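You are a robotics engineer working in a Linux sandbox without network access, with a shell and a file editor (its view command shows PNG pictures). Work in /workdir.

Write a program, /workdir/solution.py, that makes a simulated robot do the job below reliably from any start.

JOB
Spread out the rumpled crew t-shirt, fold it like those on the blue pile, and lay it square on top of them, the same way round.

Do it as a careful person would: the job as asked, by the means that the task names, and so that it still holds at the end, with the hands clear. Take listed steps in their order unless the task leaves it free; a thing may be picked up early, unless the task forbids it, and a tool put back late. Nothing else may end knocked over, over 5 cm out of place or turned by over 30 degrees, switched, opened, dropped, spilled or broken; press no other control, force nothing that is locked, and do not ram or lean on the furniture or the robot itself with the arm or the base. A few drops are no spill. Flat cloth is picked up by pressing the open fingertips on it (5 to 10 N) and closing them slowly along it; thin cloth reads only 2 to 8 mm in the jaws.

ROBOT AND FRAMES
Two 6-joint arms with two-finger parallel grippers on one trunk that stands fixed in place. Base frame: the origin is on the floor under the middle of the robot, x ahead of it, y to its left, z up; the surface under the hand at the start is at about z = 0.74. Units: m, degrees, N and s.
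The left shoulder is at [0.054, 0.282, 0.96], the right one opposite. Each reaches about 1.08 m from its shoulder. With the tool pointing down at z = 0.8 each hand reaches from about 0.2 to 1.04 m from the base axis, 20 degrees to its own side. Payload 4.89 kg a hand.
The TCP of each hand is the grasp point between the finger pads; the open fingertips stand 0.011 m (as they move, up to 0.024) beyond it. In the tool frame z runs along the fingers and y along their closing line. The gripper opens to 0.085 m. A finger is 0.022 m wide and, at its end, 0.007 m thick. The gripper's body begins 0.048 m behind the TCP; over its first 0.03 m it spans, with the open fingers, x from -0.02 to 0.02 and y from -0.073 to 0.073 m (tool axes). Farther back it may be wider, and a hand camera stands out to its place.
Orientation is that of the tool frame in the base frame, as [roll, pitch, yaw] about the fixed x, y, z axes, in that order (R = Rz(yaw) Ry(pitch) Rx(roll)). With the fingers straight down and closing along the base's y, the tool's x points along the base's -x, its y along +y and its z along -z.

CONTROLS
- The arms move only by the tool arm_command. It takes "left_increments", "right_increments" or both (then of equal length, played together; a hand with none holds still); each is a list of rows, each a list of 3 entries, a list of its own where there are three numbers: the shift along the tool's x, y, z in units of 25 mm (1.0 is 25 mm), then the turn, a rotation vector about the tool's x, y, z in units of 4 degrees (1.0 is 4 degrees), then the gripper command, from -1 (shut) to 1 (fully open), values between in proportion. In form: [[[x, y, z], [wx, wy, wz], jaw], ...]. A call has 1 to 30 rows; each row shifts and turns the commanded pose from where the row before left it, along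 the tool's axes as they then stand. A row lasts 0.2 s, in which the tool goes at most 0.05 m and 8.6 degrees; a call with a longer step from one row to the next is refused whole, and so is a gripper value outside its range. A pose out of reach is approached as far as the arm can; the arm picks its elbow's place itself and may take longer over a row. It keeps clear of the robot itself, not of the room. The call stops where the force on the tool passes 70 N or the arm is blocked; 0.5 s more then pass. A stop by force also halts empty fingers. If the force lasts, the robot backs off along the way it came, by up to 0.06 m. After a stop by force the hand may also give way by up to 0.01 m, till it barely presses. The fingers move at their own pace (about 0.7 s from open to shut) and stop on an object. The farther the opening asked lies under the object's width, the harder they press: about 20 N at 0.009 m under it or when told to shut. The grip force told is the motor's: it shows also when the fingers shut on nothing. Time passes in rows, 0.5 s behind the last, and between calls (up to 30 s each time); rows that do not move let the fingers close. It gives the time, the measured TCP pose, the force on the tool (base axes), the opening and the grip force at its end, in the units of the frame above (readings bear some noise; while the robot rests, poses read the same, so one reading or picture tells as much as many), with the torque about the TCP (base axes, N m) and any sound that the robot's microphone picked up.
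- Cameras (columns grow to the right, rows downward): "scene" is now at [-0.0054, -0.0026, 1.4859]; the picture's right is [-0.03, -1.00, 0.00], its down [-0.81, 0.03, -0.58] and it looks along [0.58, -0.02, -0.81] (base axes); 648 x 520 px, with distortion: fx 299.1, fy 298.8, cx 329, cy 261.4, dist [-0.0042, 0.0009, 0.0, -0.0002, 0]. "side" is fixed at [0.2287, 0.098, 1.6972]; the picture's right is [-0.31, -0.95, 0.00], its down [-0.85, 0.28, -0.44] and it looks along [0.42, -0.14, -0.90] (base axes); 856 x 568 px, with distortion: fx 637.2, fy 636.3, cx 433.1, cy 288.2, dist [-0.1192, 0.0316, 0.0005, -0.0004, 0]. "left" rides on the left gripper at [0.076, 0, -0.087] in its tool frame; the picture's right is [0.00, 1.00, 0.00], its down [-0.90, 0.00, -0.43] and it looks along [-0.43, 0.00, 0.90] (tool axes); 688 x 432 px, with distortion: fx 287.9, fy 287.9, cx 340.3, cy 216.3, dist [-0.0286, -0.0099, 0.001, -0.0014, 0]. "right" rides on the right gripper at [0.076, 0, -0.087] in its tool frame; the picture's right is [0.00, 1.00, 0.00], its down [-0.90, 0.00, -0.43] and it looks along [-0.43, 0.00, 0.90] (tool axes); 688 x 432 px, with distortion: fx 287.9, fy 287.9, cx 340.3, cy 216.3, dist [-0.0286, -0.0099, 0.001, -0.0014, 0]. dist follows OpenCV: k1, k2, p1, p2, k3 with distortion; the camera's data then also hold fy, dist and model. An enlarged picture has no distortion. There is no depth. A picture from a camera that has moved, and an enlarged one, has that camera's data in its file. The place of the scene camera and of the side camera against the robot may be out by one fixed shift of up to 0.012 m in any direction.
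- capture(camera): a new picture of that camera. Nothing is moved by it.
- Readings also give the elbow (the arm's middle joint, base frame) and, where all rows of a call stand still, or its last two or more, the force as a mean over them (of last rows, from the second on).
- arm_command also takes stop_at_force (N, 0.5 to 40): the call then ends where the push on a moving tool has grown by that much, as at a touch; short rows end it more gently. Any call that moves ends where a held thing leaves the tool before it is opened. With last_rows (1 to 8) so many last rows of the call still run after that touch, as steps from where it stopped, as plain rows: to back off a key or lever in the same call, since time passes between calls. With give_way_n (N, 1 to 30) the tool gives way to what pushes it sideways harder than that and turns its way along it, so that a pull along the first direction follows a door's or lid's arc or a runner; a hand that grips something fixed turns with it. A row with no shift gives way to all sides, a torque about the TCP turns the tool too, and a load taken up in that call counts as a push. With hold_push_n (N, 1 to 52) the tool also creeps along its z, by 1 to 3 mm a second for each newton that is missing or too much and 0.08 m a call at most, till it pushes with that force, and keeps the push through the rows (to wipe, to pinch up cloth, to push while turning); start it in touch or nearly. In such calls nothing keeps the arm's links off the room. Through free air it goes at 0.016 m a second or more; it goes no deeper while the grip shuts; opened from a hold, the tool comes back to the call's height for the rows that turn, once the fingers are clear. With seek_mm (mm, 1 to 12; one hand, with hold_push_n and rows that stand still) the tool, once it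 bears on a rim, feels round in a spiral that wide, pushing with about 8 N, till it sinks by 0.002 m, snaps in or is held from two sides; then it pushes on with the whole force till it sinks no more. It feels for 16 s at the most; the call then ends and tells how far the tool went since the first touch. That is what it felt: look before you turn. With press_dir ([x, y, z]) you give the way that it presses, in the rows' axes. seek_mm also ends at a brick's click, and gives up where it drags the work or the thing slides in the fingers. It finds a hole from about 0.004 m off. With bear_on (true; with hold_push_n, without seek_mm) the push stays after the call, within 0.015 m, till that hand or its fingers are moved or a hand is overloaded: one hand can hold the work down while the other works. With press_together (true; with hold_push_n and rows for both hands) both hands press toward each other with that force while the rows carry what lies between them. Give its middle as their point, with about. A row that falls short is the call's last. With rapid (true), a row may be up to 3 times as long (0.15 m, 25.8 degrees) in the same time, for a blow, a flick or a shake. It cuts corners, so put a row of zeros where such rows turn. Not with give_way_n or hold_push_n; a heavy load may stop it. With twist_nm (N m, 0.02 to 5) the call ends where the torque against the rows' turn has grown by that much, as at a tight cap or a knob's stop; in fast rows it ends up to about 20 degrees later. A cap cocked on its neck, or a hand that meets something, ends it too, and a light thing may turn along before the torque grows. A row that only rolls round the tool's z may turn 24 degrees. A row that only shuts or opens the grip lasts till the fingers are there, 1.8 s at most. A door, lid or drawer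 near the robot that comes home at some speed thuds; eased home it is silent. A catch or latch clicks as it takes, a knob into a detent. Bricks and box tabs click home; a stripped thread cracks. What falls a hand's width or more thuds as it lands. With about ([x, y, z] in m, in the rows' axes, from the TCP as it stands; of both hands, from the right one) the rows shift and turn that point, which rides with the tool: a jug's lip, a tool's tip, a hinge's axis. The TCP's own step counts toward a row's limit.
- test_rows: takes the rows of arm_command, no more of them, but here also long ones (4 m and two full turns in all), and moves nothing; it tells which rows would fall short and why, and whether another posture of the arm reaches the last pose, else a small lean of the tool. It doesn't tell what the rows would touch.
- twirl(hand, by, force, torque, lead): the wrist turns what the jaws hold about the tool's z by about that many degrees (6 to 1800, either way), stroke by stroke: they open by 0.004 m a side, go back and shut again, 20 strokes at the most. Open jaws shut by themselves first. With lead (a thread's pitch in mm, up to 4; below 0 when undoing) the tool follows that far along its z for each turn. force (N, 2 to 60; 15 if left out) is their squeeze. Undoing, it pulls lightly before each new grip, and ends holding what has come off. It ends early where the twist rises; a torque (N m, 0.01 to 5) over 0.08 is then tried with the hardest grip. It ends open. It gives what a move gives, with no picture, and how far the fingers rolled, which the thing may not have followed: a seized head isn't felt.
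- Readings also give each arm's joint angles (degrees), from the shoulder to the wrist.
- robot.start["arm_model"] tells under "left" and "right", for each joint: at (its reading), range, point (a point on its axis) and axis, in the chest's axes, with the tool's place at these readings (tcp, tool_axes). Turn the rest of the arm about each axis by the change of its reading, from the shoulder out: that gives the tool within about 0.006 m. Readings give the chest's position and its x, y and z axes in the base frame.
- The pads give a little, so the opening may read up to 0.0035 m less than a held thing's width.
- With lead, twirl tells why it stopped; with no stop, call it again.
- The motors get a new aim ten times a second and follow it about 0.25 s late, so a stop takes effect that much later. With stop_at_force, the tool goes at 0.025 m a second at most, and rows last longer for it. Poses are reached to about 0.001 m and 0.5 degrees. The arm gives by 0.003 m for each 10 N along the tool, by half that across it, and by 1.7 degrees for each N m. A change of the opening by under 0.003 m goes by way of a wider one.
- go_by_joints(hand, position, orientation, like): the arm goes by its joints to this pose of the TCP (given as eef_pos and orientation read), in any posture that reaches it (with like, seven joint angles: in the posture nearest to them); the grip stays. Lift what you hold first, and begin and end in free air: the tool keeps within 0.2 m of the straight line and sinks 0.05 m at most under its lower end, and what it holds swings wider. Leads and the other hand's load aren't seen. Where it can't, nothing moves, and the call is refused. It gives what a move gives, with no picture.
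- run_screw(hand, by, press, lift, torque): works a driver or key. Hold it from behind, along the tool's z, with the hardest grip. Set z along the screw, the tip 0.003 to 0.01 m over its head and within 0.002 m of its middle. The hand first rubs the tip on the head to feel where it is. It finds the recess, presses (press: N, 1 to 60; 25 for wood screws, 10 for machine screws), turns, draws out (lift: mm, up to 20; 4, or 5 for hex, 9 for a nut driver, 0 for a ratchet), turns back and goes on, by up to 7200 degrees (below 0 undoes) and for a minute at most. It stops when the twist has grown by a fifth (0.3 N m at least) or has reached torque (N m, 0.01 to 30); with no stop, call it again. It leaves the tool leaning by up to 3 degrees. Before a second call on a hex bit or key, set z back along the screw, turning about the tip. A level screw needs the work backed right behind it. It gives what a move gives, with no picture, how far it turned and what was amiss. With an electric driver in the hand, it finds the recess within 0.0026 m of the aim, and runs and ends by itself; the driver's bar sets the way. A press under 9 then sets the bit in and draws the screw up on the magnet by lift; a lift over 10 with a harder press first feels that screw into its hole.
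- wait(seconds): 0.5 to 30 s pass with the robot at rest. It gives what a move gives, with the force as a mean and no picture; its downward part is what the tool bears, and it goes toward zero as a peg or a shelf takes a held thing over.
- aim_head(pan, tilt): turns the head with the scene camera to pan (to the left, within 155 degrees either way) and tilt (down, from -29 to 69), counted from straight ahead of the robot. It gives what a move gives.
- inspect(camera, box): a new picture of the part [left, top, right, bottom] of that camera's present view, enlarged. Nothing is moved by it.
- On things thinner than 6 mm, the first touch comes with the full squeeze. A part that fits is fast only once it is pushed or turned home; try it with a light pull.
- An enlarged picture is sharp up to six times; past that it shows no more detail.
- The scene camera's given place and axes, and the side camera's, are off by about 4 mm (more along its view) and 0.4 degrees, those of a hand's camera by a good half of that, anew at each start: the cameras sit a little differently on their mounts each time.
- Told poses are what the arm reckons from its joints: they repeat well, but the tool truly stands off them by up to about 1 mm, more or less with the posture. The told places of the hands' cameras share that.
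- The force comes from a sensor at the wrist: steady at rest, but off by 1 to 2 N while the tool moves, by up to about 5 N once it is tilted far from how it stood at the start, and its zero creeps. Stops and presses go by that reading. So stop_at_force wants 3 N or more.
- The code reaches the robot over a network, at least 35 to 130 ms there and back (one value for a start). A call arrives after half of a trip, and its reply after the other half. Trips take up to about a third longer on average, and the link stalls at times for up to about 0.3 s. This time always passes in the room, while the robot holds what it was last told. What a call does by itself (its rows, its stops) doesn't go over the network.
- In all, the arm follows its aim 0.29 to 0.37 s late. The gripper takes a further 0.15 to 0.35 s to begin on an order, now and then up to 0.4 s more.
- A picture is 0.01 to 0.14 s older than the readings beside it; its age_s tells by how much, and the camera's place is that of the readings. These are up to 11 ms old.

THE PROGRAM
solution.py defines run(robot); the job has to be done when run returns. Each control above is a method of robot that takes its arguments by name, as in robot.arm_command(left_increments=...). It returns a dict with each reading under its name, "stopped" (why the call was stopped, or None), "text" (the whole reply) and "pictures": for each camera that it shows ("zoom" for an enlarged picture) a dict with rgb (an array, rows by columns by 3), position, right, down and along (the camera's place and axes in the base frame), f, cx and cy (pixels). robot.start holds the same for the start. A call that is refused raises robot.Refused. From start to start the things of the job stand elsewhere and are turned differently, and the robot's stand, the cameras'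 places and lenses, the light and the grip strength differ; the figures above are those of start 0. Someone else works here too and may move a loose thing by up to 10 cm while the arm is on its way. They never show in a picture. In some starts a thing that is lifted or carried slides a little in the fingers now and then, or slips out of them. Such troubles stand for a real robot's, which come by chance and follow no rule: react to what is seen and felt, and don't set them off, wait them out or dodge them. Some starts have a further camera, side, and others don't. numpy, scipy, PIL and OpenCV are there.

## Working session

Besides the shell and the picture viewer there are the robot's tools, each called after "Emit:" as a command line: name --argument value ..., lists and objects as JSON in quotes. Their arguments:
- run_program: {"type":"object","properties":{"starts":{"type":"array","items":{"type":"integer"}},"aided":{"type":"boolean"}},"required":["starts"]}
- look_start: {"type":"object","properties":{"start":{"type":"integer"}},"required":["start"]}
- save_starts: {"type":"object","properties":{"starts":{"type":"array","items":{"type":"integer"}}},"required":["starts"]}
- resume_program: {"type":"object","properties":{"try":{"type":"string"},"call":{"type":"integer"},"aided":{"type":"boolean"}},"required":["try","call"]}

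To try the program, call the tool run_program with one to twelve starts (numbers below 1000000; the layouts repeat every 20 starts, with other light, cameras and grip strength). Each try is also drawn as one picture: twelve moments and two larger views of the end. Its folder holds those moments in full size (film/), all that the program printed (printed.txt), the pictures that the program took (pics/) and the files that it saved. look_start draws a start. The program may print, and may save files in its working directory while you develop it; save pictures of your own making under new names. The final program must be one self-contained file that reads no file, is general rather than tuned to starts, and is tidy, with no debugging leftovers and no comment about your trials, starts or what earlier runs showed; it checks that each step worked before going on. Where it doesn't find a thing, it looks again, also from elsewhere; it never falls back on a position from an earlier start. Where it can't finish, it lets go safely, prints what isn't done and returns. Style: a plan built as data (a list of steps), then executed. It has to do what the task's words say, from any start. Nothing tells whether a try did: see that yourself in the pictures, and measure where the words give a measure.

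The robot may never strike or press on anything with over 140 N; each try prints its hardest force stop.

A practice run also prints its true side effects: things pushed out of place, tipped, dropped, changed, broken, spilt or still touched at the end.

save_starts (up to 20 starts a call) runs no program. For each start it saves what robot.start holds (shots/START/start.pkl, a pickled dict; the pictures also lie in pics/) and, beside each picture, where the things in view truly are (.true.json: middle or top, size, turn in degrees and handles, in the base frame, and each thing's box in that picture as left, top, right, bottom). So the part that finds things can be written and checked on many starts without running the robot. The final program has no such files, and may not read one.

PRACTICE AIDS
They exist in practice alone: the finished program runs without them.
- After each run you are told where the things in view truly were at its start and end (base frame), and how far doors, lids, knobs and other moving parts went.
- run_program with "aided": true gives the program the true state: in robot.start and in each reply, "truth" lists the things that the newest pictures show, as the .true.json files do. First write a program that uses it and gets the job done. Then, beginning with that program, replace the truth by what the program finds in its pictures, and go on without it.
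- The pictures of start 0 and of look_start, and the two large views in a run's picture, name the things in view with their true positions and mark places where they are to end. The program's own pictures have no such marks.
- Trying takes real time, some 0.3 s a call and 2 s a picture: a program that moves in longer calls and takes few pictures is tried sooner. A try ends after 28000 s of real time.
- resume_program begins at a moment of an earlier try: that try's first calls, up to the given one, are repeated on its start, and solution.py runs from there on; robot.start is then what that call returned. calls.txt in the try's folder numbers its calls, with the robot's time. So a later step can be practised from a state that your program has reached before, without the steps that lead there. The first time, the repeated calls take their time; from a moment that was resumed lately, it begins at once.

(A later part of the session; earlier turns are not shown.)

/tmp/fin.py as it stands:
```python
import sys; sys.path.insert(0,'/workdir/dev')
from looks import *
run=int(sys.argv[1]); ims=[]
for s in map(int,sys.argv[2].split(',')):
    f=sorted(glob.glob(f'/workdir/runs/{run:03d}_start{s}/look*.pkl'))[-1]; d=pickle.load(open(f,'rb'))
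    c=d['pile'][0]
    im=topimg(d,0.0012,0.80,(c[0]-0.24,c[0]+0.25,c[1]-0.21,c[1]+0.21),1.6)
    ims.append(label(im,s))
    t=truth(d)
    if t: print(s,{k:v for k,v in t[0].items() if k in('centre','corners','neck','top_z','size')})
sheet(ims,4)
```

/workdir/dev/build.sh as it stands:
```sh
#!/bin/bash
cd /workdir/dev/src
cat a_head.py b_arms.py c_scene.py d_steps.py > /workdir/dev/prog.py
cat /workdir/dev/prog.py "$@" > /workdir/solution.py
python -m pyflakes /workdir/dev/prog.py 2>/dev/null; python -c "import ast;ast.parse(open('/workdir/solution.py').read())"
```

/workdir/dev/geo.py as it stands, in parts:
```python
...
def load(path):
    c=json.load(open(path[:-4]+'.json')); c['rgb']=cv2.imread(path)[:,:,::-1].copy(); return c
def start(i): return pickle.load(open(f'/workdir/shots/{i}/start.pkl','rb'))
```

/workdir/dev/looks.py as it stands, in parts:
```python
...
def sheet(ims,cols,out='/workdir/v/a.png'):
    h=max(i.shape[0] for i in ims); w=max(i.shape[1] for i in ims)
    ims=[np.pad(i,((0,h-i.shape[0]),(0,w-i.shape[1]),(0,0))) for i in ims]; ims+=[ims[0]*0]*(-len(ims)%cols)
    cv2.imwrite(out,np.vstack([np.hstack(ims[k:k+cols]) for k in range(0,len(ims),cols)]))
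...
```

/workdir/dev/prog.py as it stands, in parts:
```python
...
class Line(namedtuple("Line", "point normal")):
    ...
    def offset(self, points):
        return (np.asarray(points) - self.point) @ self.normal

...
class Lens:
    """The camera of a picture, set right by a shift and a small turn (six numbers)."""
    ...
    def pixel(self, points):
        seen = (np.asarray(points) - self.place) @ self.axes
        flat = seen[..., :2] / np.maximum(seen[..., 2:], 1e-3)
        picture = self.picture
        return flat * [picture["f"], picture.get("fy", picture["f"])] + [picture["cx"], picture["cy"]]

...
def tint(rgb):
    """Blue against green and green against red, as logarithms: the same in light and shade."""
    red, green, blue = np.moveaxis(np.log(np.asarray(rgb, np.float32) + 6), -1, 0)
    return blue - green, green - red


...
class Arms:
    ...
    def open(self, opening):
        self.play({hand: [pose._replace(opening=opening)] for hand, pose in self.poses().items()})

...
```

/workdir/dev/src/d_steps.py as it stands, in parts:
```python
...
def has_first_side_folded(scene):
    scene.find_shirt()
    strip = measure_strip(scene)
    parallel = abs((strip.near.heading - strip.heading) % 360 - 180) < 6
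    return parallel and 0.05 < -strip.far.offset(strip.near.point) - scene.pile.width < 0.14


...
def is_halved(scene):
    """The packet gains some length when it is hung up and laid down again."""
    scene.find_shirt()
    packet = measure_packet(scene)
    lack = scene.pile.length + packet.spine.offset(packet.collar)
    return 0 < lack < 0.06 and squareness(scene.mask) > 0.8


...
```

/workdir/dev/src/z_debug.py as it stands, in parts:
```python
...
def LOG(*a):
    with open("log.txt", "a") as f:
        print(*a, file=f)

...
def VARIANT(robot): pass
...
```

Emit:
save_starts --starts '[20,21,22,23,25,27,29,30,33,34,43,63]'

```text
shots/20: start.pkl, pics/000_scene.true.json, pics/000_right.true.json, pics/000_left.true.json, pics/000_side.true.json
shots/21: start.pkl, pics/000_scene.true.json, pics/000_right.true.json, pics/000_left.true.json, pics/000_side.true.json
shots/22: start.pkl, pics/000_scene.true.json, pics/000_right.true.json, pics/000_left.true.json, pics/000_side.true.json
shots/23: start.pkl, pics/000_scene.true.json, pics/000_right.true.json, pics/000_left.true.json, pics/000_side.true.json
shots/25: start.pkl, pics/000_scene.true.json, pics/000_right.true.json, pics/000_left.true.json, pics/000_side.true.json
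shots/27: start.pkl, pics/000_scene.true.json, pics/000_right.true.json, pics/000_left.true.json, pics/000_side.true.json
shots/29: start.pkl, pics/000_scene.true.json, pics/000_right.true.json, pics/000_left.true.json, pics/000_side.true.json
shots/30: start.pkl, pics/000_scene.true.json, pics/000_right.true.json, pics/000_left.true.json, pics/000_side.true.json
shots/33: start.pkl, pics/000_scene.true.json, pics/000_right.true.json, pics/000_left.true.json, pics/000_side.true.json
shots/34: start.pkl, pics/000_scene.true.json, pics/000_right.true.json, pics/000_left.true.json, pics/000_side.true.json
shots/43: start.pkl, pics/000_scene.true.json, pics/000_right.true.json, pics/000_left.true.json, pics/000_side.true.json
shots/63: start.pkl, pics/000_scene.true.json, pics/000_right.true.json, pics/000_left.true.json, pics/000_side.true.json
```

```bash
cd /workdir/dev; python - <<'E'
p='src/d_steps.py'; s=open(p).read()
s=s.replace('''    return parallel and 0.05 < -strip.far.offset(strip.near.point) - scene.pile.width < 0.14
''','''    straight = -strip.hem.offset(strip.collar) > 1.7 * scene.pile.length
    return parallel and straight and 0.05 < -strip.far.offset(strip.near.point) - scene.pile.width < 0.14
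''').replace('return 0 < lack < 0.06','return -0.01 < lack < 0.06')
open(p,'w').write(s)
E
cat > mkvar.py <<'E'
import sys,pickle,json
# usage: mkvar.py "{start: dict}"  -> src/var.py
V=eval(sys.argv[1]); out={}
for s,v in V.items():
    st=pickle.load(open(f'/workdir/shots/{s}/start.pkl','rb')); p=st['pictures']['scene']
    key=(round(float(p['f']),1),round(float(p['cx']),1),round(float(p['cy']),1)); out[key]=v
    t=json.load(open(f'/workdir/shots/{s}/pics/000_scene.true.json')); t=t['things'] if isinstance(t,dict) else t
    print(s,key,[x['centre'] for x in t if x['name']=='folded blue t-shirt'][:1],v)
open('/workdir/dev/src/var.py','w').write(f'''def VARIANT(robot):
    p = robot.start["pictures"]["scene"]; V = {out!r}
    v = V[min(V, key=lambda k: abs(k[0] - p["f"]) + abs(k[1] - p["cx"]) + abs(k[2] - p["cy"]))]
    globals().update(v); LOG("variant", v)
''')
E
python mkvar.py "{**{s:dict() for s in (20,21,22)}, **{s:dict(TAPER_FAR=0.027) for s in (25,27,29)}, **{s:dict(NARROWING=-0.002,TAPER_FAR=0.03,TAPER_NEAR=0.025,INSET=0.015) for s in (30,33,34)}, 23:dict(TAPER_FAR=0.02),43:dict(TAPER_FAR=0.02,PULL_ANGLE=12),63:dict(TAPER_FAR=0.02,PULL_ANGLE=25)}"; ./build.sh z_debug.py var.py
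```

```text
20 (269.9, 329.0, 261.4) [[0.532, -0.419, 0.769]] {}
21 (264.6, 329.0, 261.4) [[0.532, -0.419, 0.769]] {}
22 (253.2, 329.0, 261.4) [[0.582, -0.469, 0.769]] {}
25 (328.3, 329.0, 261.4) [[0.532, -0.419, 0.769]] {'TAPER_FAR': 0.027}
27 (311.8, 329.0, 261.4) [[0.632, -0.419, 0.769]] {'TAPER_FAR': 0.027}
29 (342.0, 329.0, 261.4) [[0.532, -0.419, 0.769]] {'TAPER_FAR': 0.027}
30 (322.7, 329.0, 261.4) [[0.532, -0.419, 0.769]] {'NARROWING': -0.002, 'TAPER_FAR': 0.03, 'TAPER_NEAR': 0.025, 'INSET': 0.015}
33 (292.8, 329.0, 261.4) [[0.532, -0.469, 0.769]] {'NARROWING': -0.002, 'TAPER_FAR': 0.03, 'TAPER_NEAR': 0.025, 'INSET': 0.015}
34 (279.4, 329.0, 261.4) [[0.532, -0.419, 0.769]] {'NARROWING': -0.002, 'TAPER_FAR': 0.03, 'TAPER_NEAR': 0.025, 'INSET': 0.015}
23 (274.5, 329.0, 261.4) [[0.732, -0.419, 0.769]] {'TAPER_FAR': 0.02}
43 (276.5, 329.0, 261.4) [[0.732, -0.419, 0.769]] {'TAPER_FAR': 0.02, 'PULL_ANGLE': 12}
63 (307.4, 329.0, 261.4) [[0.732, -0.419, 0.769]] {'TAPER_FAR': 0.02, 'PULL_ANGLE': 25}
```

Emit:
run_program --starts '[20,21,22,23,25,27,29,30,33,34,43,63]' --aided true

```text
start 20: the program ran to its end; ended at 174 s after 91 calls; force stops 0; side effects: none; picture: runs/019_start20/film.png
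truly, at the start (base frame, m): blue t-shirt middle [0.482, 0.02, 0.754], its own corners (two of the hem, then the upper outer ends) [[0.736, -0.156, 0.746], [0.694, 0.237, 0.741], [0.343, 0.274, 0.746], [0.363, -0.187, 0.745]], the middle of its top edge [0.363, 0.033, 0.776], 44% lying open; folded blue t-shirt middle [0.532, -0.419, 0.769], turned -89.0 degrees; folded blue t-shirt middle [0.549, -0.414, 0.749], turned -91.0 degrees
truly, at the end (base frame, m): blue t-shirt middle [0.511, -0.42, 0.794], its own corners (two of the hem, then the upper outer ends) [[0.675, -0.325, 0.791], [0.641, -0.53, 0.781], [0.586, -0.442, 0.802], [0.59, -0.421, 0.785]], the middle of its top edge [0.699, -0.437, 0.781], 31% lying open; folded blue t-shirt middle [0.531, -0.419, 0.769], turned -89.0 degrees; folded blue t-shirt middle [0.549, -0.414, 0.749], turned -91.0 degrees; white wiping cloth middle [0.554, 0.527, 0.758], its own corners [[0.595, 0.443, 0.741], [0.518, 0.48, 0.741], [0.507, 0.527, 0.741], [0.59, 0.657, 0.741]], 30% lying open
The shirt is folded and lies on the pile.

start 21: the program ran to its end; ended at 173 s after 91 calls; force stops 0; side effects: none; picture: runs/019_start21/film.png
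truly, at the start (base frame, m): blue t-shirt middle [0.559, 0.045, 0.754], its own corners (two of the hem, then the upper outer ends) [[0.768, -0.182, 0.746], [0.813, 0.209, 0.741], [0.477, 0.322, 0.746], [0.396, -0.132, 0.745]], the middle of its top edge [0.445, 0.083, 0.776], 44% lying open; folded blue t-shirt middle [0.532, -0.419, 0.769], turned -89.0 degrees; folded blue t-shirt middle [0.549, -0.414, 0.749], turned -91.0 degrees; white wiping cloth middle [0.554, 0.527, 0.758], its own corners [[0.595, 0.443, 0.741], [0.518, 0.48, 0.741], [0.507, 0.527, 0.741], [0.59, 0.657, 0.741]], 30% lying open
truly, at the end (base frame, m): blue t-shirt middle [0.514, -0.413, 0.792], its own corners (two of the hem, then the upper outer ends) [[0.673, -0.327, 0.784], [0.612, -0.535, 0.792], [0.602, -0.384, 0.793], [0.599, -0.451, 0.786]], the middle of its top edge [0.704, -0.403, 0.781], 30% lying open; folded blue t-shirt middle [0.532, -0.419, 0.769], turned -89.0 degrees; folded blue t-shirt middle [0.549, -0.414, 0.749], turned -91.0 degrees; white wiping cloth middle [0.555, 0.527, 0.758], its own corners [[0.595, 0.444, 0.741], [0.518, 0.476, 0.742], [0.507, 0.527, 0.741], [0.59, 0.658, 0.741]], 30% lying open
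The shirt is folded and lies on the pile.

start 22: the program ran to its end; ended at 164 s after 93 calls; force stops 0; side effects: none; picture: runs/019_start22/film.png
truly, at the start (base frame, m): blue t-shirt middle [0.54, -0.017, 0.754], its own corners (two of the hem, then the upper outer ends) [[0.773, -0.219, 0.746], [0.774, 0.175, 0.741], [0.428, 0.249, 0.747], [0.398, -0.211, 0.744]], the middle of its top edge [0.423, 0.008, 0.776], 44% lying open; folded blue t-shirt middle [0.582, -0.469, 0.769], turned -89.0 degrees; folded blue t-shirt middle [0.599, -0.464, 0.749], turned -91.0 degrees
truly, at the end (base frame, m): blue t-shirt middle [0.561, -0.469, 0.793], its own corners (two of the hem, then the upper outer ends) [[0.686, -0.393, 0.788], [0.69, -0.593, 0.781], [0.647, -0.446, 0.796], [0.653, -0.502, 0.792]], the middle of its top edge [0.757, -0.471, 0.781], 31% lying open; folded blue t-shirt middle [0.581, -0.469, 0.769], turned -89.0 degrees; white wiping cloth middle [0.604, 0.477, 0.758], its own corners [[0.645, 0.393, 0.741], [0.568, 0.43, 0.741], [0.557, 0.477, 0.741], [0.64, 0.607, 0.741]], 30% lying open; folded blue t-shirt middle [0.599, -0.464, 0.749], turned -91.0 degrees; orange wiping cloth middle [0.365, 0.504, 0.755], its own corners [[0.321, 0.383, 0.75], [0.359, 0.461, 0.741], [0.43, 0.607, 0.741], [0.46, 0.485, 0.741]], 32% lying open
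The shirt is folded and lies on the pile.

start 23: the program ran to its end; ended at 124 s after 124 calls; force stops 0; side effects: none; picture: runs/019_start23/film.png
truly, at the start (base frame, m): blue t-shirt middle [0.692, 0.03, 0.754], its own corners (two of the hem, then the upper outer ends) [[0.943, -0.149, 0.746], [0.906, 0.244, 0.741], [0.555, 0.285, 0.746], [0.57, -0.176, 0.745]], the middle of its top edge [0.573, 0.044, 0.776], 44% lying open; white wiping cloth middle [0.754, 0.527, 0.758], its own corners [[0.795, 0.443, 0.741], [0.718, 0.48, 0.741], [0.707, 0.527, 0.741], [0.79, 0.657, 0.741]], 30% lying open; orange wiping cloth middle [0.515, 0.554, 0.755], its own corners [[0.471, 0.433, 0.75], [0.509, 0.511, 0.741], [0.58, 0.657, 0.741], [0.61, 0.535, 0.741]], 32% lying open; folded blue t-shirt middle [0.732, -0.419, 0.769], turned -89.0 degrees; folded blue t-shirt middle [0.749, -0.414, 0.749], turned -91.0 degrees
truly, at the end (base frame, m): blue t-shirt middle [0.838, 0.071, 0.747], its own corners (two of the hem, then the upper outer ends) [[0.815, 0.432, 0.75], [0.838, 0.396, 0.748], [0.767, -0.129, 0.745], [0.854, -0.088, 0.769]], the middle of its top edge [0.827, -0.234, 0.742], 49% lying open; folded blue t-shirt middle [0.732, -0.419, 0.769], turned -89.0 degrees; folded blue t-shirt middle [0.749, -0.414, 0.749], turned -91.0 degrees; white wiping cloth middle [0.756, 0.528, 0.758], its own corners [[0.796, 0.442, 0.741], [0.723, 0.476, 0.741], [0.707, 0.527, 0.741], [0.79, 0.659, 0.741]], 29% lying open; orange wiping cloth middle [0.515, 0.554, 0.755], its own corners [[0.471, 0.433, 0.75], [0.509, 0.511, 0.741], [0.58, 0.657, 0.741], [0.61, 0.535, 0.741]], 32% lying open
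fold the hem up: the shirt is out of the arms' reach
fold the hem up: the shirt is out of the arms' reach
fold the hem up: the shirt is out of the arms' reach
fold the hem up: the shirt is out of the arms' reach
fold the hem up: the shirt is out of the arms' reach
fold the hem up: the shirt is out of the arms' reach
fold the hem up: the shirt is out of the arms' reach
Stopped: too many tries have failed. Not done: fold the hem up; lay the shirt square on the pile.

start 25: the program ran to its end; ended at 167 s after 91 calls; force stops 0; side effects: none; picture: runs/019_start25/film.png
truly, at the start (base frame, m): blue t-shirt middle [0.573, 0.027, 0.754], its own corners (two of the hem, then the upper outer ends) [[0.831, -0.144, 0.746], [0.782, 0.248, 0.741], [0.429, 0.278, 0.746], [0.457, -0.183, 0.744]], the middle of its top edge [0.454, 0.038, 0.776], 44% lying open; folded blue t-shirt middle [0.532, -0.419, 0.769], turned -89.0 degrees; folded blue t-shirt middle [0.549, -0.414, 0.749], turned -91.0 degrees
truly, at the end (base frame, m): blue t-shirt middle [0.511, -0.418, 0.792], its own corners (two of the hem, then the upper outer ends) [[0.672, -0.324, 0.783], [0.643, -0.516, 0.781], [0.602, -0.395, 0.8], [0.577, -0.448, 0.784]], the middle of its top edge [0.701, -0.422, 0.781], 30% lying open; folded blue t-shirt middle [0.531, -0.419, 0.769], turned -89.0 degrees; folded blue t-shirt middle [0.549, -0.414, 0.749], turned -91.0 degrees; white wiping cloth middle [0.555, 0.528, 0.757], its own corners [[0.598, 0.445, 0.741], [0.518, 0.471, 0.742], [0.507, 0.527, 0.741], [0.59, 0.659, 0.741]], 30% lying open
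The shirt is folded and lies on the pile.

start 27: the program ran to its end; ended at 166 s after 94 calls; force stops 0; side effects: none; picture: runs/019_start27/film.png
truly, at the start (base frame, m): blue t-shirt middle [0.631, 0.059, 0.754], its own corners (two of the hem, then the upper outer ends) [[0.848, -0.161, 0.746], [0.88, 0.232, 0.741], [0.54, 0.334, 0.746], [0.474, -0.123, 0.745]], the middle of its top edge [0.517, 0.094, 0.776], 44% lying open; folded blue t-shirt middle [0.632, -0.419, 0.769], turned -89.0 degrees; folded blue t-shirt middle [0.649, -0.414, 0.749], turned -91.0 degrees; white wiping cloth middle [0.654, 0.527, 0.758], its own corners [[0.695, 0.443, 0.741], [0.618, 0.48, 0.741], [0.607, 0.527, 0.741], [0.69, 0.657, 0.741]], 30% lying open; orange wiping cloth middle [0.415, 0.554, 0.755], its own corners [[0.371, 0.433, 0.75], [0.409, 0.511, 0.741], [0.48, 0.657, 0.741], [0.51, 0.535, 0.741]], 32% lying open
truly, at the end (base frame, m): blue t-shirt middle [0.607, -0.422, 0.795], its own corners (two of the hem, then the upper outer ends) [[0.722, -0.365, 0.799], [0.73, -0.524, 0.781], [0.701, -0.412, 0.814], [0.688, -0.457, 0.798]], the middle of its top edge [0.799, -0.424, 0.781], 29% lying open; folded blue t-shirt middle [0.631, -0.419, 0.769], turned -89.0 degrees; folded blue t-shirt middle [0.649, -0.414, 0.749], turned -91.0 degrees; white wiping cloth middle [0.651, 0.528, 0.757], its own corners [[0.695, 0.444, 0.741], [0.609, 0.47, 0.742], [0.608, 0.527, 0.741], [0.69, 0.658, 0.742]], 30% lying open; orange wiping cloth middle [0.415, 0.554, 0.755], its own corners [[0.371, 0.433, 0.75], [0.409, 0.511, 0.741], [0.48, 0.657, 0.741], [0.51, 0.535, 0.741]], 32% lying open
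The shirt is folded and lies on the pile.

start 29: the program ran to its end; ended at 166 s after 91 calls; force stops 0; side effects: none; picture: runs/019_start29/film.png
truly, at the start (base frame, m): blue t-shirt middle [0.532, 0.036, 0.754], its own corners (two of the hem, then the upper outer ends) [[0.779, -0.148, 0.746], [0.751, 0.246, 0.741], [0.4, 0.294, 0.746], [0.406, -0.167, 0.745]], the middle of its top edge [0.413, 0.053, 0.776], 44% lying open; folded blue t-shirt middle [0.532, -0.419, 0.769], turned -89.0 degrees; folded blue t-shirt middle [0.549, -0.414, 0.749], turned -91.0 degrees; white wiping cloth middle [0.554, 0.527, 0.758], its own corners [[0.595, 0.443, 0.741], [0.518, 0.48, 0.741], [0.507, 0.528, 0.741], [0.589, 0.658, 0.741]], 30% lying open
truly, at the end (base frame, m): blue t-shirt middle [0.511, -0.42, 0.794], its own corners (two of the hem, then the upper outer ends) [[0.667, -0.333, 0.781], [0.626, -0.52, 0.781], [0.603, -0.421, 0.799], [0.592, -0.429, 0.788]], the middle of its top edge [0.695, -0.403, 0.781], 30% lying open; folded blue t-shirt middle [0.532, -0.419, 0.769], turned -89.0 degrees; folded blue t-shirt middle [0.549, -0.414, 0.749], turned -91.0 degrees; white wiping cloth middle [0.554, 0.527, 0.758], its own corners [[0.595, 0.443, 0.741], [0.518, 0.48, 0.741], [0.507, 0.528, 0.741], [0.589, 0.658, 0.741]], 30% lying open
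The shirt is folded and lies on the pile.

start 30: the program ran to its end; ended at 132 s after 73 calls; force stops 3, the hardest at 70 N; side effects: none; picture: runs/019_start30/film.png
truly, at the start (base frame, m): blue t-shirt middle [0.555, 0.019, 0.754], its own corners (two of the hem, then the upper outer ends) [[0.825, -0.131, 0.746], [0.744, 0.256, 0.741], [0.39, 0.257, 0.746], [0.456, -0.2, 0.745]], the middle of its top edge [0.435, 0.02, 0.776], 44% lying open; folded blue t-shirt middle [0.532, -0.419, 0.769], turned -89.0 degrees; folded blue t-shirt middle [0.549, -0.414, 0.749], turned -91.0 degrees; white wiping cloth middle [0.554, 0.527, 0.758], its own corners [[0.595, 0.443, 0.741], [0.518, 0.48, 0.741], [0.507, 0.528, 0.741], [0.589, 0.658, 0.741]], 30% lying open
truly, at the end (base frame, m): blue t-shirt middle [0.688, 0.034, 0.756], its own corners (two of the hem, then the upper outer ends) [[0.657, 0.268, 0.817], [0.719, 0.201, 0.798], [0.622, -0.113, 0.745], [0.762, -0.097, 0.759]], the middle of its top edge [0.673, -0.231, 0.742], 39% lying open; white wiping cloth middle [0.555, 0.528, 0.758], its own corners [[0.595, 0.44, 0.741], [0.516, 0.473, 0.741], [0.507, 0.528, 0.741], [0.59, 0.659, 0.741]], 30% lying open
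fold the hem up: the arms stopped: stopped in row 19 (right hand): the force on the tool passed its limit at 70 N (the readings are from after the stop); the commanded pose is now the measured one
while setting the shirt down, the arms stopped: stopped in row 12 (right hand): the force on the tool passed its limit at 70 N (the readings are from after the stop); the commanded pose is now the measured one
Stopped: the arms stopped: stopped in row 4 (right hand): the force on the tool passed its limit at 70 N (the readings are from after the stop); the commanded pose is now the measured one. Not done: fold the hem up; lay the shirt square on the pile.

start 33: the program ran to its end; ended at 175 s after 91 calls; force stops 0; side effects: none; picture: runs/019_start33/film.png
truly, at the start (base frame, m): blue t-shirt middle [0.529, -0.073, 0.754], its own corners (two of the hem, then the upper outer ends) [[0.779, -0.256, 0.746], [0.746, 0.138, 0.741], [0.397, 0.183, 0.746], [0.404, -0.277, 0.745]], the middle of its top edge [0.411, -0.058, 0.776], 44% lying open; folded blue t-shirt middle [0.532, -0.469, 0.769], turned -89.0 degrees; folded blue t-shirt middle [0.549, -0.464, 0.749], turned -91.0 degrees
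truly, at the end (base frame, m): blue t-shirt middle [0.513, -0.474, 0.793], its own corners (two of the hem, then the upper outer ends) [[0.658, -0.399, 0.785], [0.674, -0.577, 0.781], [0.601, -0.456, 0.8], [0.595, -0.483, 0.794]], the middle of its top edge [0.689, -0.472, 0.781], 29% lying open; folded blue t-shirt middle [0.531, -0.469, 0.769], turned -89.0 degrees; white wiping cloth middle [0.554, 0.477, 0.758], its own corners [[0.595, 0.393, 0.741], [0.518, 0.43, 0.741], [0.507, 0.477, 0.741], [0.59, 0.607, 0.741]], 30% lying open; folded blue t-shirt middle [0.549, -0.464, 0.749], turned -91.0 degrees
The shirt is folded and lies on the pile.

start 34: the program ran to its end; ended at 173 s after 91 calls; force stops 0; side effects: none; picture: runs/019_start34/film.png
truly, at the start (base frame, m): blue t-shirt middle [0.55, 0.038, 0.754], its own corners (two of the hem, then the upper outer ends) [[0.838, -0.071, 0.746], [0.702, 0.3, 0.741], [0.352, 0.249, 0.746], [0.484, -0.194, 0.745]], the middle of its top edge [0.431, 0.021, 0.776], 44% lying open; folded blue t-shirt middle [0.532, -0.419, 0.769], turned -89.0 degrees; folded blue t-shirt middle [0.549, -0.414, 0.749], turned -91.0 degrees
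truly, at the end (base frame, m): blue t-shirt middle [0.511, -0.42, 0.792], its own corners (two of the hem, then the upper outer ends) [[0.668, -0.292, 0.786], [0.64, -0.498, 0.781], [0.6, -0.395, 0.795], [0.581, -0.458, 0.786]], the middle of its top edge [0.699, -0.414, 0.781], 29% lying open; folded blue t-shirt middle [0.532, -0.419, 0.769], turned -89.0 degrees; folded blue t-shirt middle [0.549, -0.414, 0.749], turned -91.0 degrees; white wiping cloth middle [0.555, 0.528, 0.757], its own corners [[0.597, 0.445, 0.741], [0.526, 0.487, 0.741], [0.507, 0.528, 0.741], [0.589, 0.66, 0.742]], 30% lying open
The shirt is folded and lies on the pile.

start 43: the program ran to its end; ended at 9 s after 11 calls; force stops 0; side effects: none; picture: runs/019_start43/film.png
truly, at the start (base frame, m): blue t-shirt middle [0.692, 0.03, 0.754], its own corners (two of the hem, then the upper outer ends) [[0.943, -0.148, 0.746], [0.906, 0.244, 0.741], [0.555, 0.285, 0.746], [0.57, -0.176, 0.745]], the middle of its top edge [0.573, 0.044, 0.776], 44% lying open; folded blue t-shirt middle [0.732, -0.419, 0.769], turned -89.0 degrees; folded blue t-shirt middle [0.749, -0.414, 0.749], turned -91.0 degrees
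truly, at the end (base frame, m): blue t-shirt middle [0.692, 0.03, 0.754], its own corners (two of the hem, then the upper outer ends) [[0.943, -0.148, 0.746], [0.906, 0.244, 0.741], [0.555, 0.285, 0.746], [0.57, -0.176, 0.745]], the middle of its top edge [0.573, 0.044, 0.776], 44% lying open; folded blue t-shirt middle [0.732, -0.419, 0.769], turned -89.0 degrees; folded blue t-shirt middle [0.749, -0.414, 0.749], turned -91.0 degrees; white wiping cloth middle [0.754, 0.527, 0.758], its own corners [[0.795, 0.443, 0.741], [0.718, 0.48, 0.741], [0.707, 0.528, 0.741], [0.789, 0.658, 0.741]], 30% lying open; orange wiping cloth middle [0.515, 0.554, 0.755], its own corners [[0.471, 0.433, 0.75], [0.509, 0.512, 0.741], [0.58, 0.657, 0.741], [0.61, 0.535, 0.741]], 32% lying open
Stopped: the table with the pile was not found. Not done: spread the shirt out; fold the first side; fold the second side; fold the hem up; lay the shirt square on the pile.

start 63: the program ran to its end; ended at 89 s after 59 calls; force stops 0; side effects: none; picture: runs/019_start63/film.png
truly, at the start (base frame, m): blue t-shirt middle [0.692, 0.03, 0.754], its own corners (two of the hem, then the upper outer ends) [[0.943, -0.149, 0.746], [0.906, 0.244, 0.741], [0.555, 0.285, 0.746], [0.57, -0.176, 0.745]], the middle of its top edge [0.573, 0.044, 0.776], 44% lying open; folded blue t-shirt middle [0.732, -0.419, 0.769], turned -89.0 degrees; folded blue t-shirt middle [0.749, -0.414, 0.749], turned -91.0 degrees; orange wiping cloth middle [0.515, 0.554, 0.755], its own corners [[0.471, 0.433, 0.75], [0.509, 0.511, 0.741], [0.58, 0.657, 0.741], [0.61, 0.535, 0.741]], 32% lying open; white wiping cloth middle [0.754, 0.527, 0.758], its own corners [[0.795, 0.443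, 0.741], [0.718, 0.48, 0.741], [0.707, 0.527, 0.741], [0.79, 0.657, 0.741]], 30% lying open
truly, at the end (base frame, m): blue t-shirt middle [0.793, 0.071, 0.745], its own corners (two of the hem, then the upper outer ends) [[0.704, 0.423, 0.742], [0.841, 0.417, 0.746], [0.763, -0.135, 0.747], [0.485, -0.076, 0.743]], the middle of its top edge [0.826, -0.24, 0.742], 71% lying open; folded blue t-shirt middle [0.732, -0.419, 0.769], turned -89.0 degrees; folded blue t-shirt middle [0.749, -0.414, 0.749], turned -91.0 degrees; orange wiping cloth middle [0.515, 0.554, 0.755], its own corners [[0.471, 0.433, 0.75], [0.509, 0.511, 0.741], [0.58, 0.657, 0.741], [0.61, 0.535, 0.741]], 32% lying open; white wiping cloth middle [0.756, 0.527, 0.758], its own corners [[0.795, 0.443, 0.741], [0.722, 0.477, 0.741], [0.707, 0.527, 0.741], [0.79, 0.658, 0.741]], 29% lying open
Stopped: the shirt does not lie as it should, and its hem is not to be seen. Not done: fold the first side; fold the second side; fold the hem up; lay the shirt square on the pile.
```

```bash
cd /workdir/dev; python /tmp/fin.py 19 20,21,22,25,27,29,33,34; cp ../v/a.png ../v/b.png; grep -n "glance\|==" ../runs/019_start23/log.txt | head -30 | tr '\n' ';'; echo; python looks.py 19 4 0.003 23:4,7,8,11 63:4,7,8,8 30:4,8,11,13; sed -n '/== fold_hem_up/,$p' ../runs/019_start30/log.txt | cut -c1-220; sed -n '/== fold_hem_up/,$p' ../runs/019_start23/log.txt | head -6 | cut -c1-300
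```

```text
20 {'centre': [0.511, -0.42, 0.794], 'corners': [[0.351, -0.552, 0.797], [0.66, -0.567, 0.788], [0.674, -0.267, 0.801], [0.366, -0.282, 0.805]], 'top_z': 0.826, 'neck': [0.699, -0.437, 0.781]}
21 {'centre': [0.514, -0.413, 0.792], 'corners': [[0.366, -0.289, 0.8], [0.359, -0.547, 0.801], [0.68, -0.546, 0.781], [0.674, -0.261, 0.784]], 'top_z': 0.819, 'neck': [0.704, -0.403, 0.781]}
22 {'centre': [0.561, -0.469, 0.793], 'corners': [[0.4, -0.339, 0.799], [0.404, -0.594, 0.811], [0.72, -0.612, 0.791], [0.731, -0.318, 0.787]], 'top_z': 0.823, 'neck': [0.757, -0.471, 0.781]}
25 {'centre': [0.511, -0.418, 0.792], 'corners': [[0.361, -0.284, 0.799], [0.363, -0.553, 0.794], [0.663, -0.564, 0.792], [0.671, -0.265, 0.786]], 'top_z': 0.823, 'neck': [0.701, -0.422, 0.781]}
27 {'centre': [0.607, -0.422, 0.795], 'corners': [[0.453, -0.29, 0.807], [0.446, -0.546, 0.801], [0.768, -0.564, 0.787], [0.776, -0.284, 0.785]], 'top_z': 0.821, 'neck': [0.799, -0.424, 0.781]}
29 {'centre': [0.511, -0.42, 0.794], 'corners': [[0.356, -0.303, 0.803], [0.351, -0.537, 0.813], [0.664, -0.559, 0.792], [0.663, -0.259, 0.788]], 'top_z': 0.823, 'neck': [0.695, -0.403, 0.781]}
33 {'centre': [0.513, -0.474, 0.793], 'corners': [[0.362, -0.34, 0.805], [0.356, -0.593, 0.806], [0.657, -0.631, 0.77], [0.66, -0.316, 0.789]], 'top_z': 0.824, 'neck': [0.689, -0.472, 0.781]}
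34 {'centre': [0.511, -0.42, 0.792], 'corners': [[0.367, -0.29, 0.796], [0.359, -0.551, 0.792], [0.663, -0.571, 0.788], [0.67, -0.275, 0.799]], 'top_z': 0.822, 'neck': [0.699, -0.414, 0.781]}
8:15 glance 1;9:== grip_hem from call 15;11:18 glance 2;15:22 glance 3;16:== lay_flat from call 22;27:34 glance 4;28:== grip_first_crease from call 34;32:39 glance 5;36:43 glance 6;38:45 glance 7;43:== turn_over from call 49;50:57 glance 8;51:== fold_second_side from call 57;53:60 glance 9;57:64 glance 10;62:69 glance 11;63:== fold_hem_up from call 69;70:76 glance 12;71:77 glance 13;72:== fold_hem_up from call 77;79:84 glance 14;80:85 glance 15;81:== fold_hem_up from call 85;88:92 glance 16;89:93 glance 17;90:== fold_hem_up from call 93;97:100 glance 18;98:101 glance 19;99:== fold_hem_up from call 101;106:108 glance 20;
== fold_hem_up from call 62
64 [116.8|1108] n=19 L [0.814 0.405 0.838] F=[ 0.4 -0.5  0.9] w=50.0 R [0.597 0.386 0.826] F=[ 0.2  1.  -0.8] w=50.3 
65 glance 12
66 [119.0|1123] n=2 L [0.814 0.405 0.774] F=[ 0.1 -0.2  0.6] w=50.0 R [0.597 0.408 0.768] F=[ 0.4  0.9 -0.4] w=50.3 
67 [120.7|1146] n=5 L [0.814 0.405 0.766] F=[0.1 0.  1. ] w=50.0 R [0.597 0.412 0.766] F=[ 0.6 -0.4  5.3] w=50.8 
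68 [122.6|1176] n=2 L [0.813 0.405 0.767] F=[-2.1  0.5  6. ] w=3.2 R [0.598 0.411 0.768] F=[2.6 0.6 8.2] w=3.2 
69 glance 13
70 [127.0|1263] n=24 L [0.788 0.028 0.943] F=[ 0.5  2.9 -0.1] w=3.2 R [0.579 0.019 0.942] F=[ 0.5  0.7 -1.3] w=3.2 stopped in row 19 (right hand): the force on the tool passed its limit at 70 N (the readings are from aft
71 [129.8|1412] n=17 L [0.805 0.264 0.954] F=[-1.  -0.2 -0.5] w=3.2 R [0.591 0.259 0.948] F=[ 0.5  0.8 -0.6] w=3.2 stopped in row 12 (right hand): the force on the tool passed its limit at 70 N (the readings are from aft
72 [131.3|1481] n=1 L [0.805 0.263 0.955] F=[-0.6 -0.1 -0.1] w=35.2 R [0.592 0.259 0.949] F=[ 0.3  1.5 -0.7] w=35.2 
73 [132.4|1528] n=16 L [0.793 0.273 0.955] F=[-0.3 -0.5 -0.4] w=35.2 R [0.593 0.223 0.949] F=[ 0.9  0.6 -1.4] w=0.0 stopped in row 4 (right hand): the force on the tool passed its limit at 70 N (the readings are from aft
== fold_hem_up from call 69
70    test: left hand would fall short: row 8, 9, 10, 11, 12, 13, 14, 15, 16, 17, 18 (row 8: joint 3 at its end (1 is at the shoulder); short by 0.04 m and 1.0 degrees; no clear posture reaches the last pose from here) right hand would fall short: row 2, 3, 4, 5, 6 (row 2: joint 3 at its end (1 is a
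71    test: left hand would fall short: row 8, 9, 10, 11, 12, 13, 14, 15, 16, 17, 18 (row 8: joint 3 at its end (1 is at the shoulder); short by 0.03 m and 2.0 degrees; no clear posture reaches the last pose from here) right hand would fall short: row 2, 3, 4, 5, 6 (row 2: joint 3 at its end (1 is a
72    test: left hand would fall short: row 17, 18 (row 17: joint 3 at its end (1 is at the shoulder); short by 0.01 m and 0.0 degrees; no clear posture reaches the last pose from here) right hand would fall short: row 2, 3, 4, 5 (row 2: joint 3 at its end (1 is at the shoulder); short by 0.024 m an
73    test: right hand would fall short: row 2, 3, 4, 5 (row 2: joint 3 at its end (1 is at the shoulder); short by 0.01 m and 1.0 degrees; another posture of the arm reaches the last pose)
74    test: right hand would fall short: row 2, 3, 4, 5 (row 2: joint 3 at its end (1 is at the shoulder); short by 0.005 m and 1.0 degrees; another posture of the arm reaches the last pose)
```

View /workdir/v/b.png

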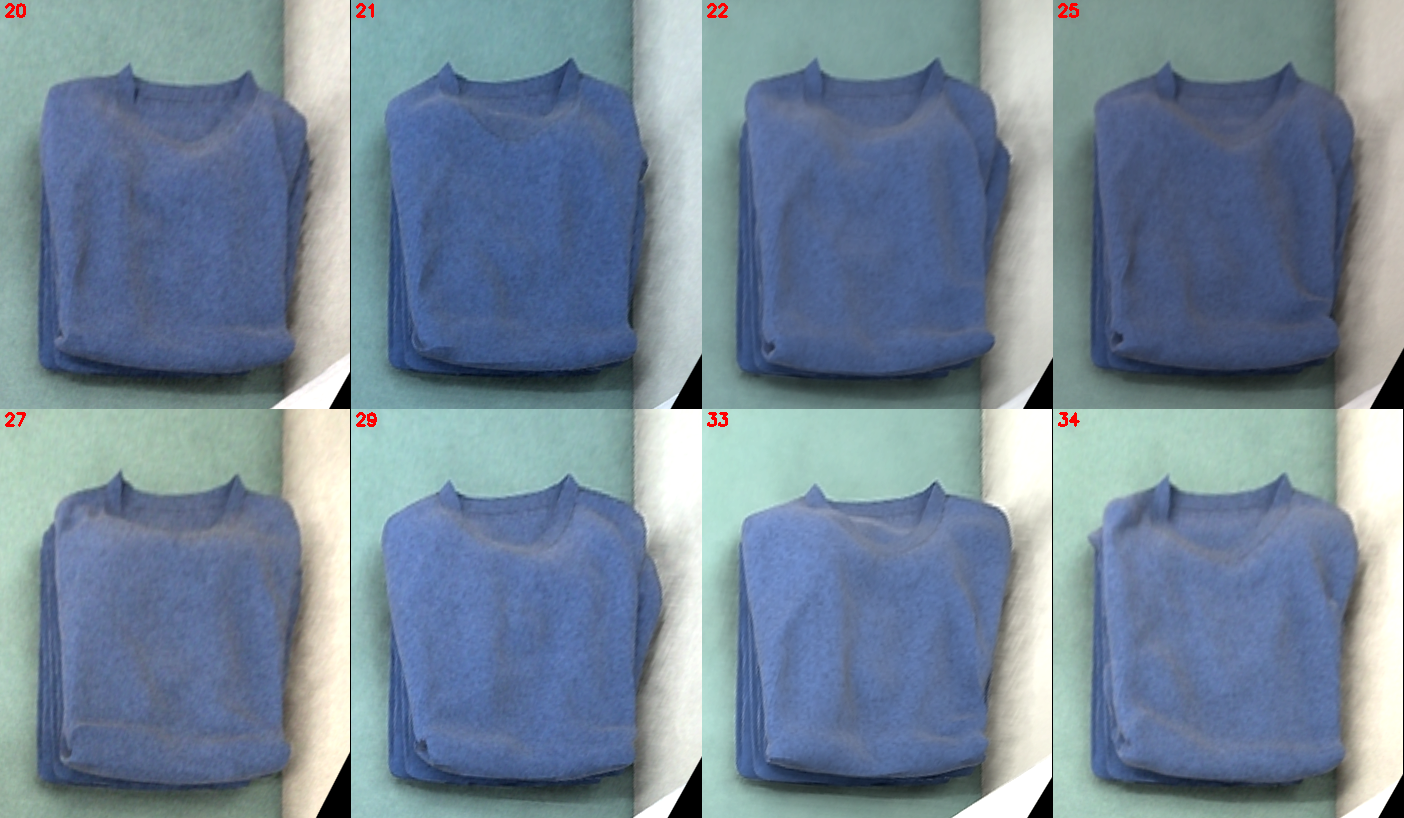

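View /workdir/v/a.png

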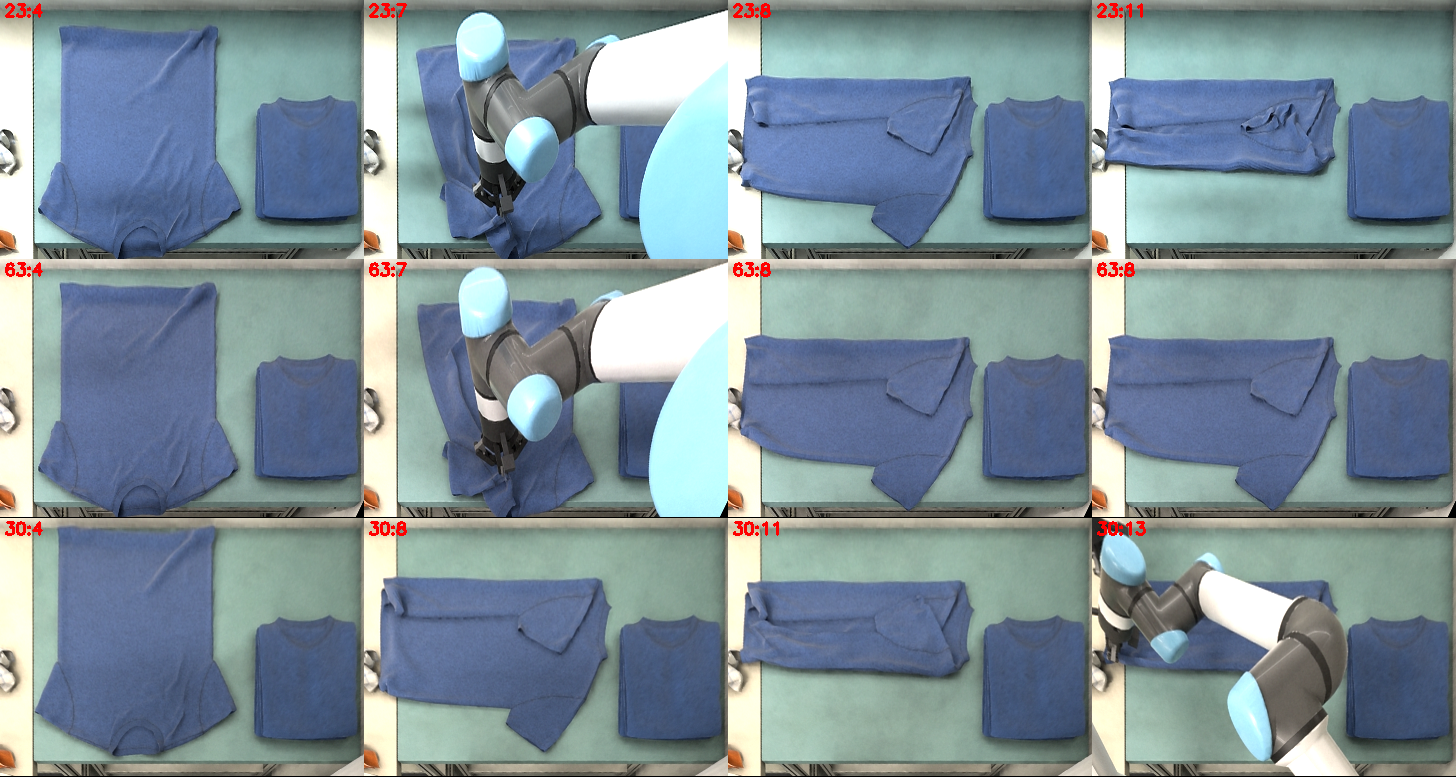

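```bash
cd /workdir/dev; python - <<'E'
import cv2,numpy as np,glob
ims=[cv2.convertScaleAbs(cv2.imread(f'../runs/019_start{s}/film.png')[600:,760:1180],alpha=1.6) for s in (20,22,29,25,21,27)]
cv2.imwrite('../v/a.png',np.vstack([np.hstack(ims[:3]),np.hstack(ims[3:])]))
print(sorted(glob.glob('../runs/019_start30/film/*')))
im=cv2.imread(sorted(glob.glob('../runs/019_start30/film/*'))[-1]); im2=cv2.imread(sorted(glob.glob('../runs/019_start43/pics/*scene.png'))[1])
cv2.imwrite('../v/b.png',np.hstack([im,im2]))
E
cat ../runs/019_start43/calls.txt | cut -c1-150
```

```text
['../runs/019_start30/film/00_0s.png', '../runs/019_start30/film/01_8s.png', '../runs/019_start30/film/02_21s.png', '../runs/019_start30/film/03_34s.png', '../runs/019_start30/film/04_46s.png', '../runs/019_start30/film/05_59s.png', '../runs/019_start30/film/06_64s.png', '../runs/019_start30/film/07_77s.png', '../runs/019_start30/film/08_90s.png', '../runs/019_start30/film/09_105s.png', '../runs/019_start30/film/10_119s.png', '../runs/019_start30/film/11_132s.png']
1 1.8 s arm_command
2 3.0 s aim_head
3 3.1 s capture
4 4.4 s aim_head
5 4.5 s capture
6 5.9 s aim_head
7 6.0 s capture
8 7.3 s aim_head
9 7.4 s capture
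10 8.8 s aim_head
11 8.9 s captureTraceback (most recent call last):
  File "<stdin>", line 6, in <module>
    return _nx.concatenate(arrs, 1, dtype=dtype, casting=casting)
           ~~~~~~~~~~~~~~~^^^^^^^^^^^^^^^^^^^^^^^^^^^^^^^^^^^^^^^
ValueError: all the input array dimensions except for the concatenation axis must match exactly, but along dimension 0, the array at index 0 has size 400 and the array at index 1 has size 520
```

View /workdir/v/a.png

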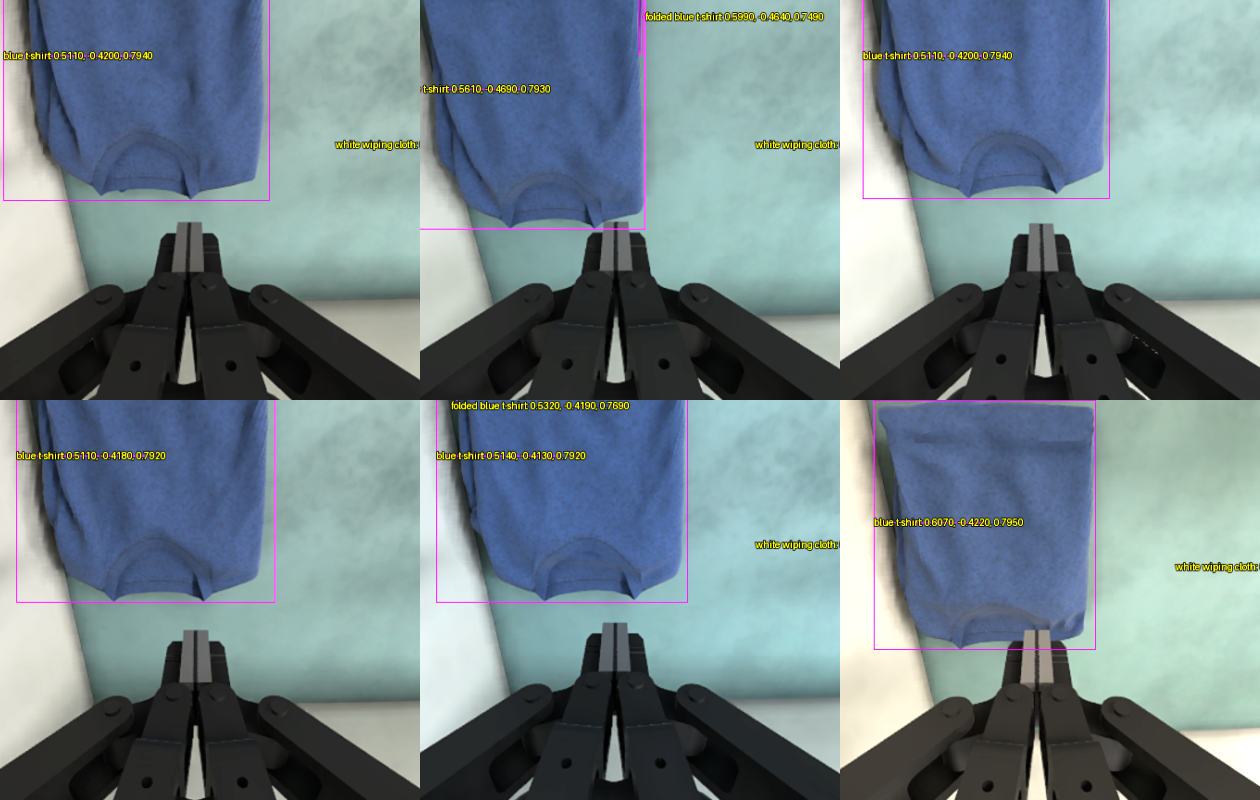

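View /workdir/v/b.png

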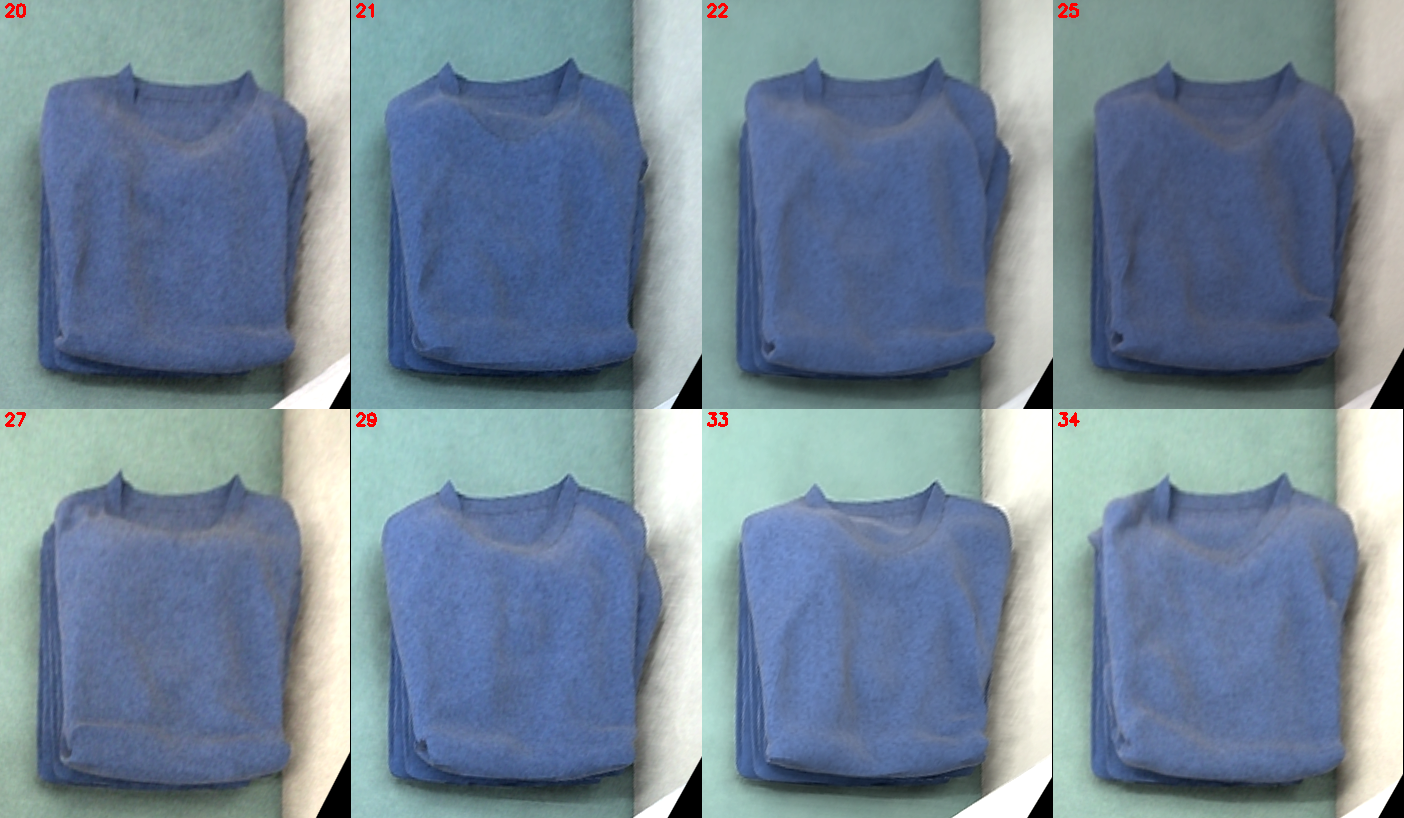

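```bash
cd /workdir/dev; python - <<'E'
from looks import *
a=cv2.imread('../runs/019_start30/film.png')[600:,:640]; b=cv2.imread(sorted(glob.glob('../runs/019_start43/pics/*scene.png'))[1]); c=cv2.imread('../runs/019_start30/film.png')[600:,640:]
sheet([a,c,b,cv2.imread('../runs/019_start30/film/10_119s.png')],2)
from geo import load
pic=load(sorted(glob.glob('../runs/019_start43/pics/*scene.png'))[1])
L=Lens(pic)
for name,p in (('table',(1.1,-0.3)),('table',(1.05,0.3)),('table',(0.55,-0.22)),('shirt',(0.8,0.05)),('pile',(0.73,-0.42)),('side',(0.95,0.55))):
    u,v=L.pixel(np.array([*p,0.745])).astype(int); rgb=pic['rgb'][v-2:v+3,u-2:u+3].reshape(-1,3).mean(0); print(name,rgb,np.round(tint(rgb),3))
E
```

```text
table [69.   79.16 69.68] [-0.118  0.127]
table [ 90.08 104.44  93.16] [-0.108  0.139]
table [72.88 82.44 74.84] [-0.09   0.114]
shirt [54.72 58.6  72.04] [0.189 0.062]
pile [41.12 48.76 64.08] [0.247 0.15 ]
side [172.96 153.64 127.56] [-0.178 -0.114]
```

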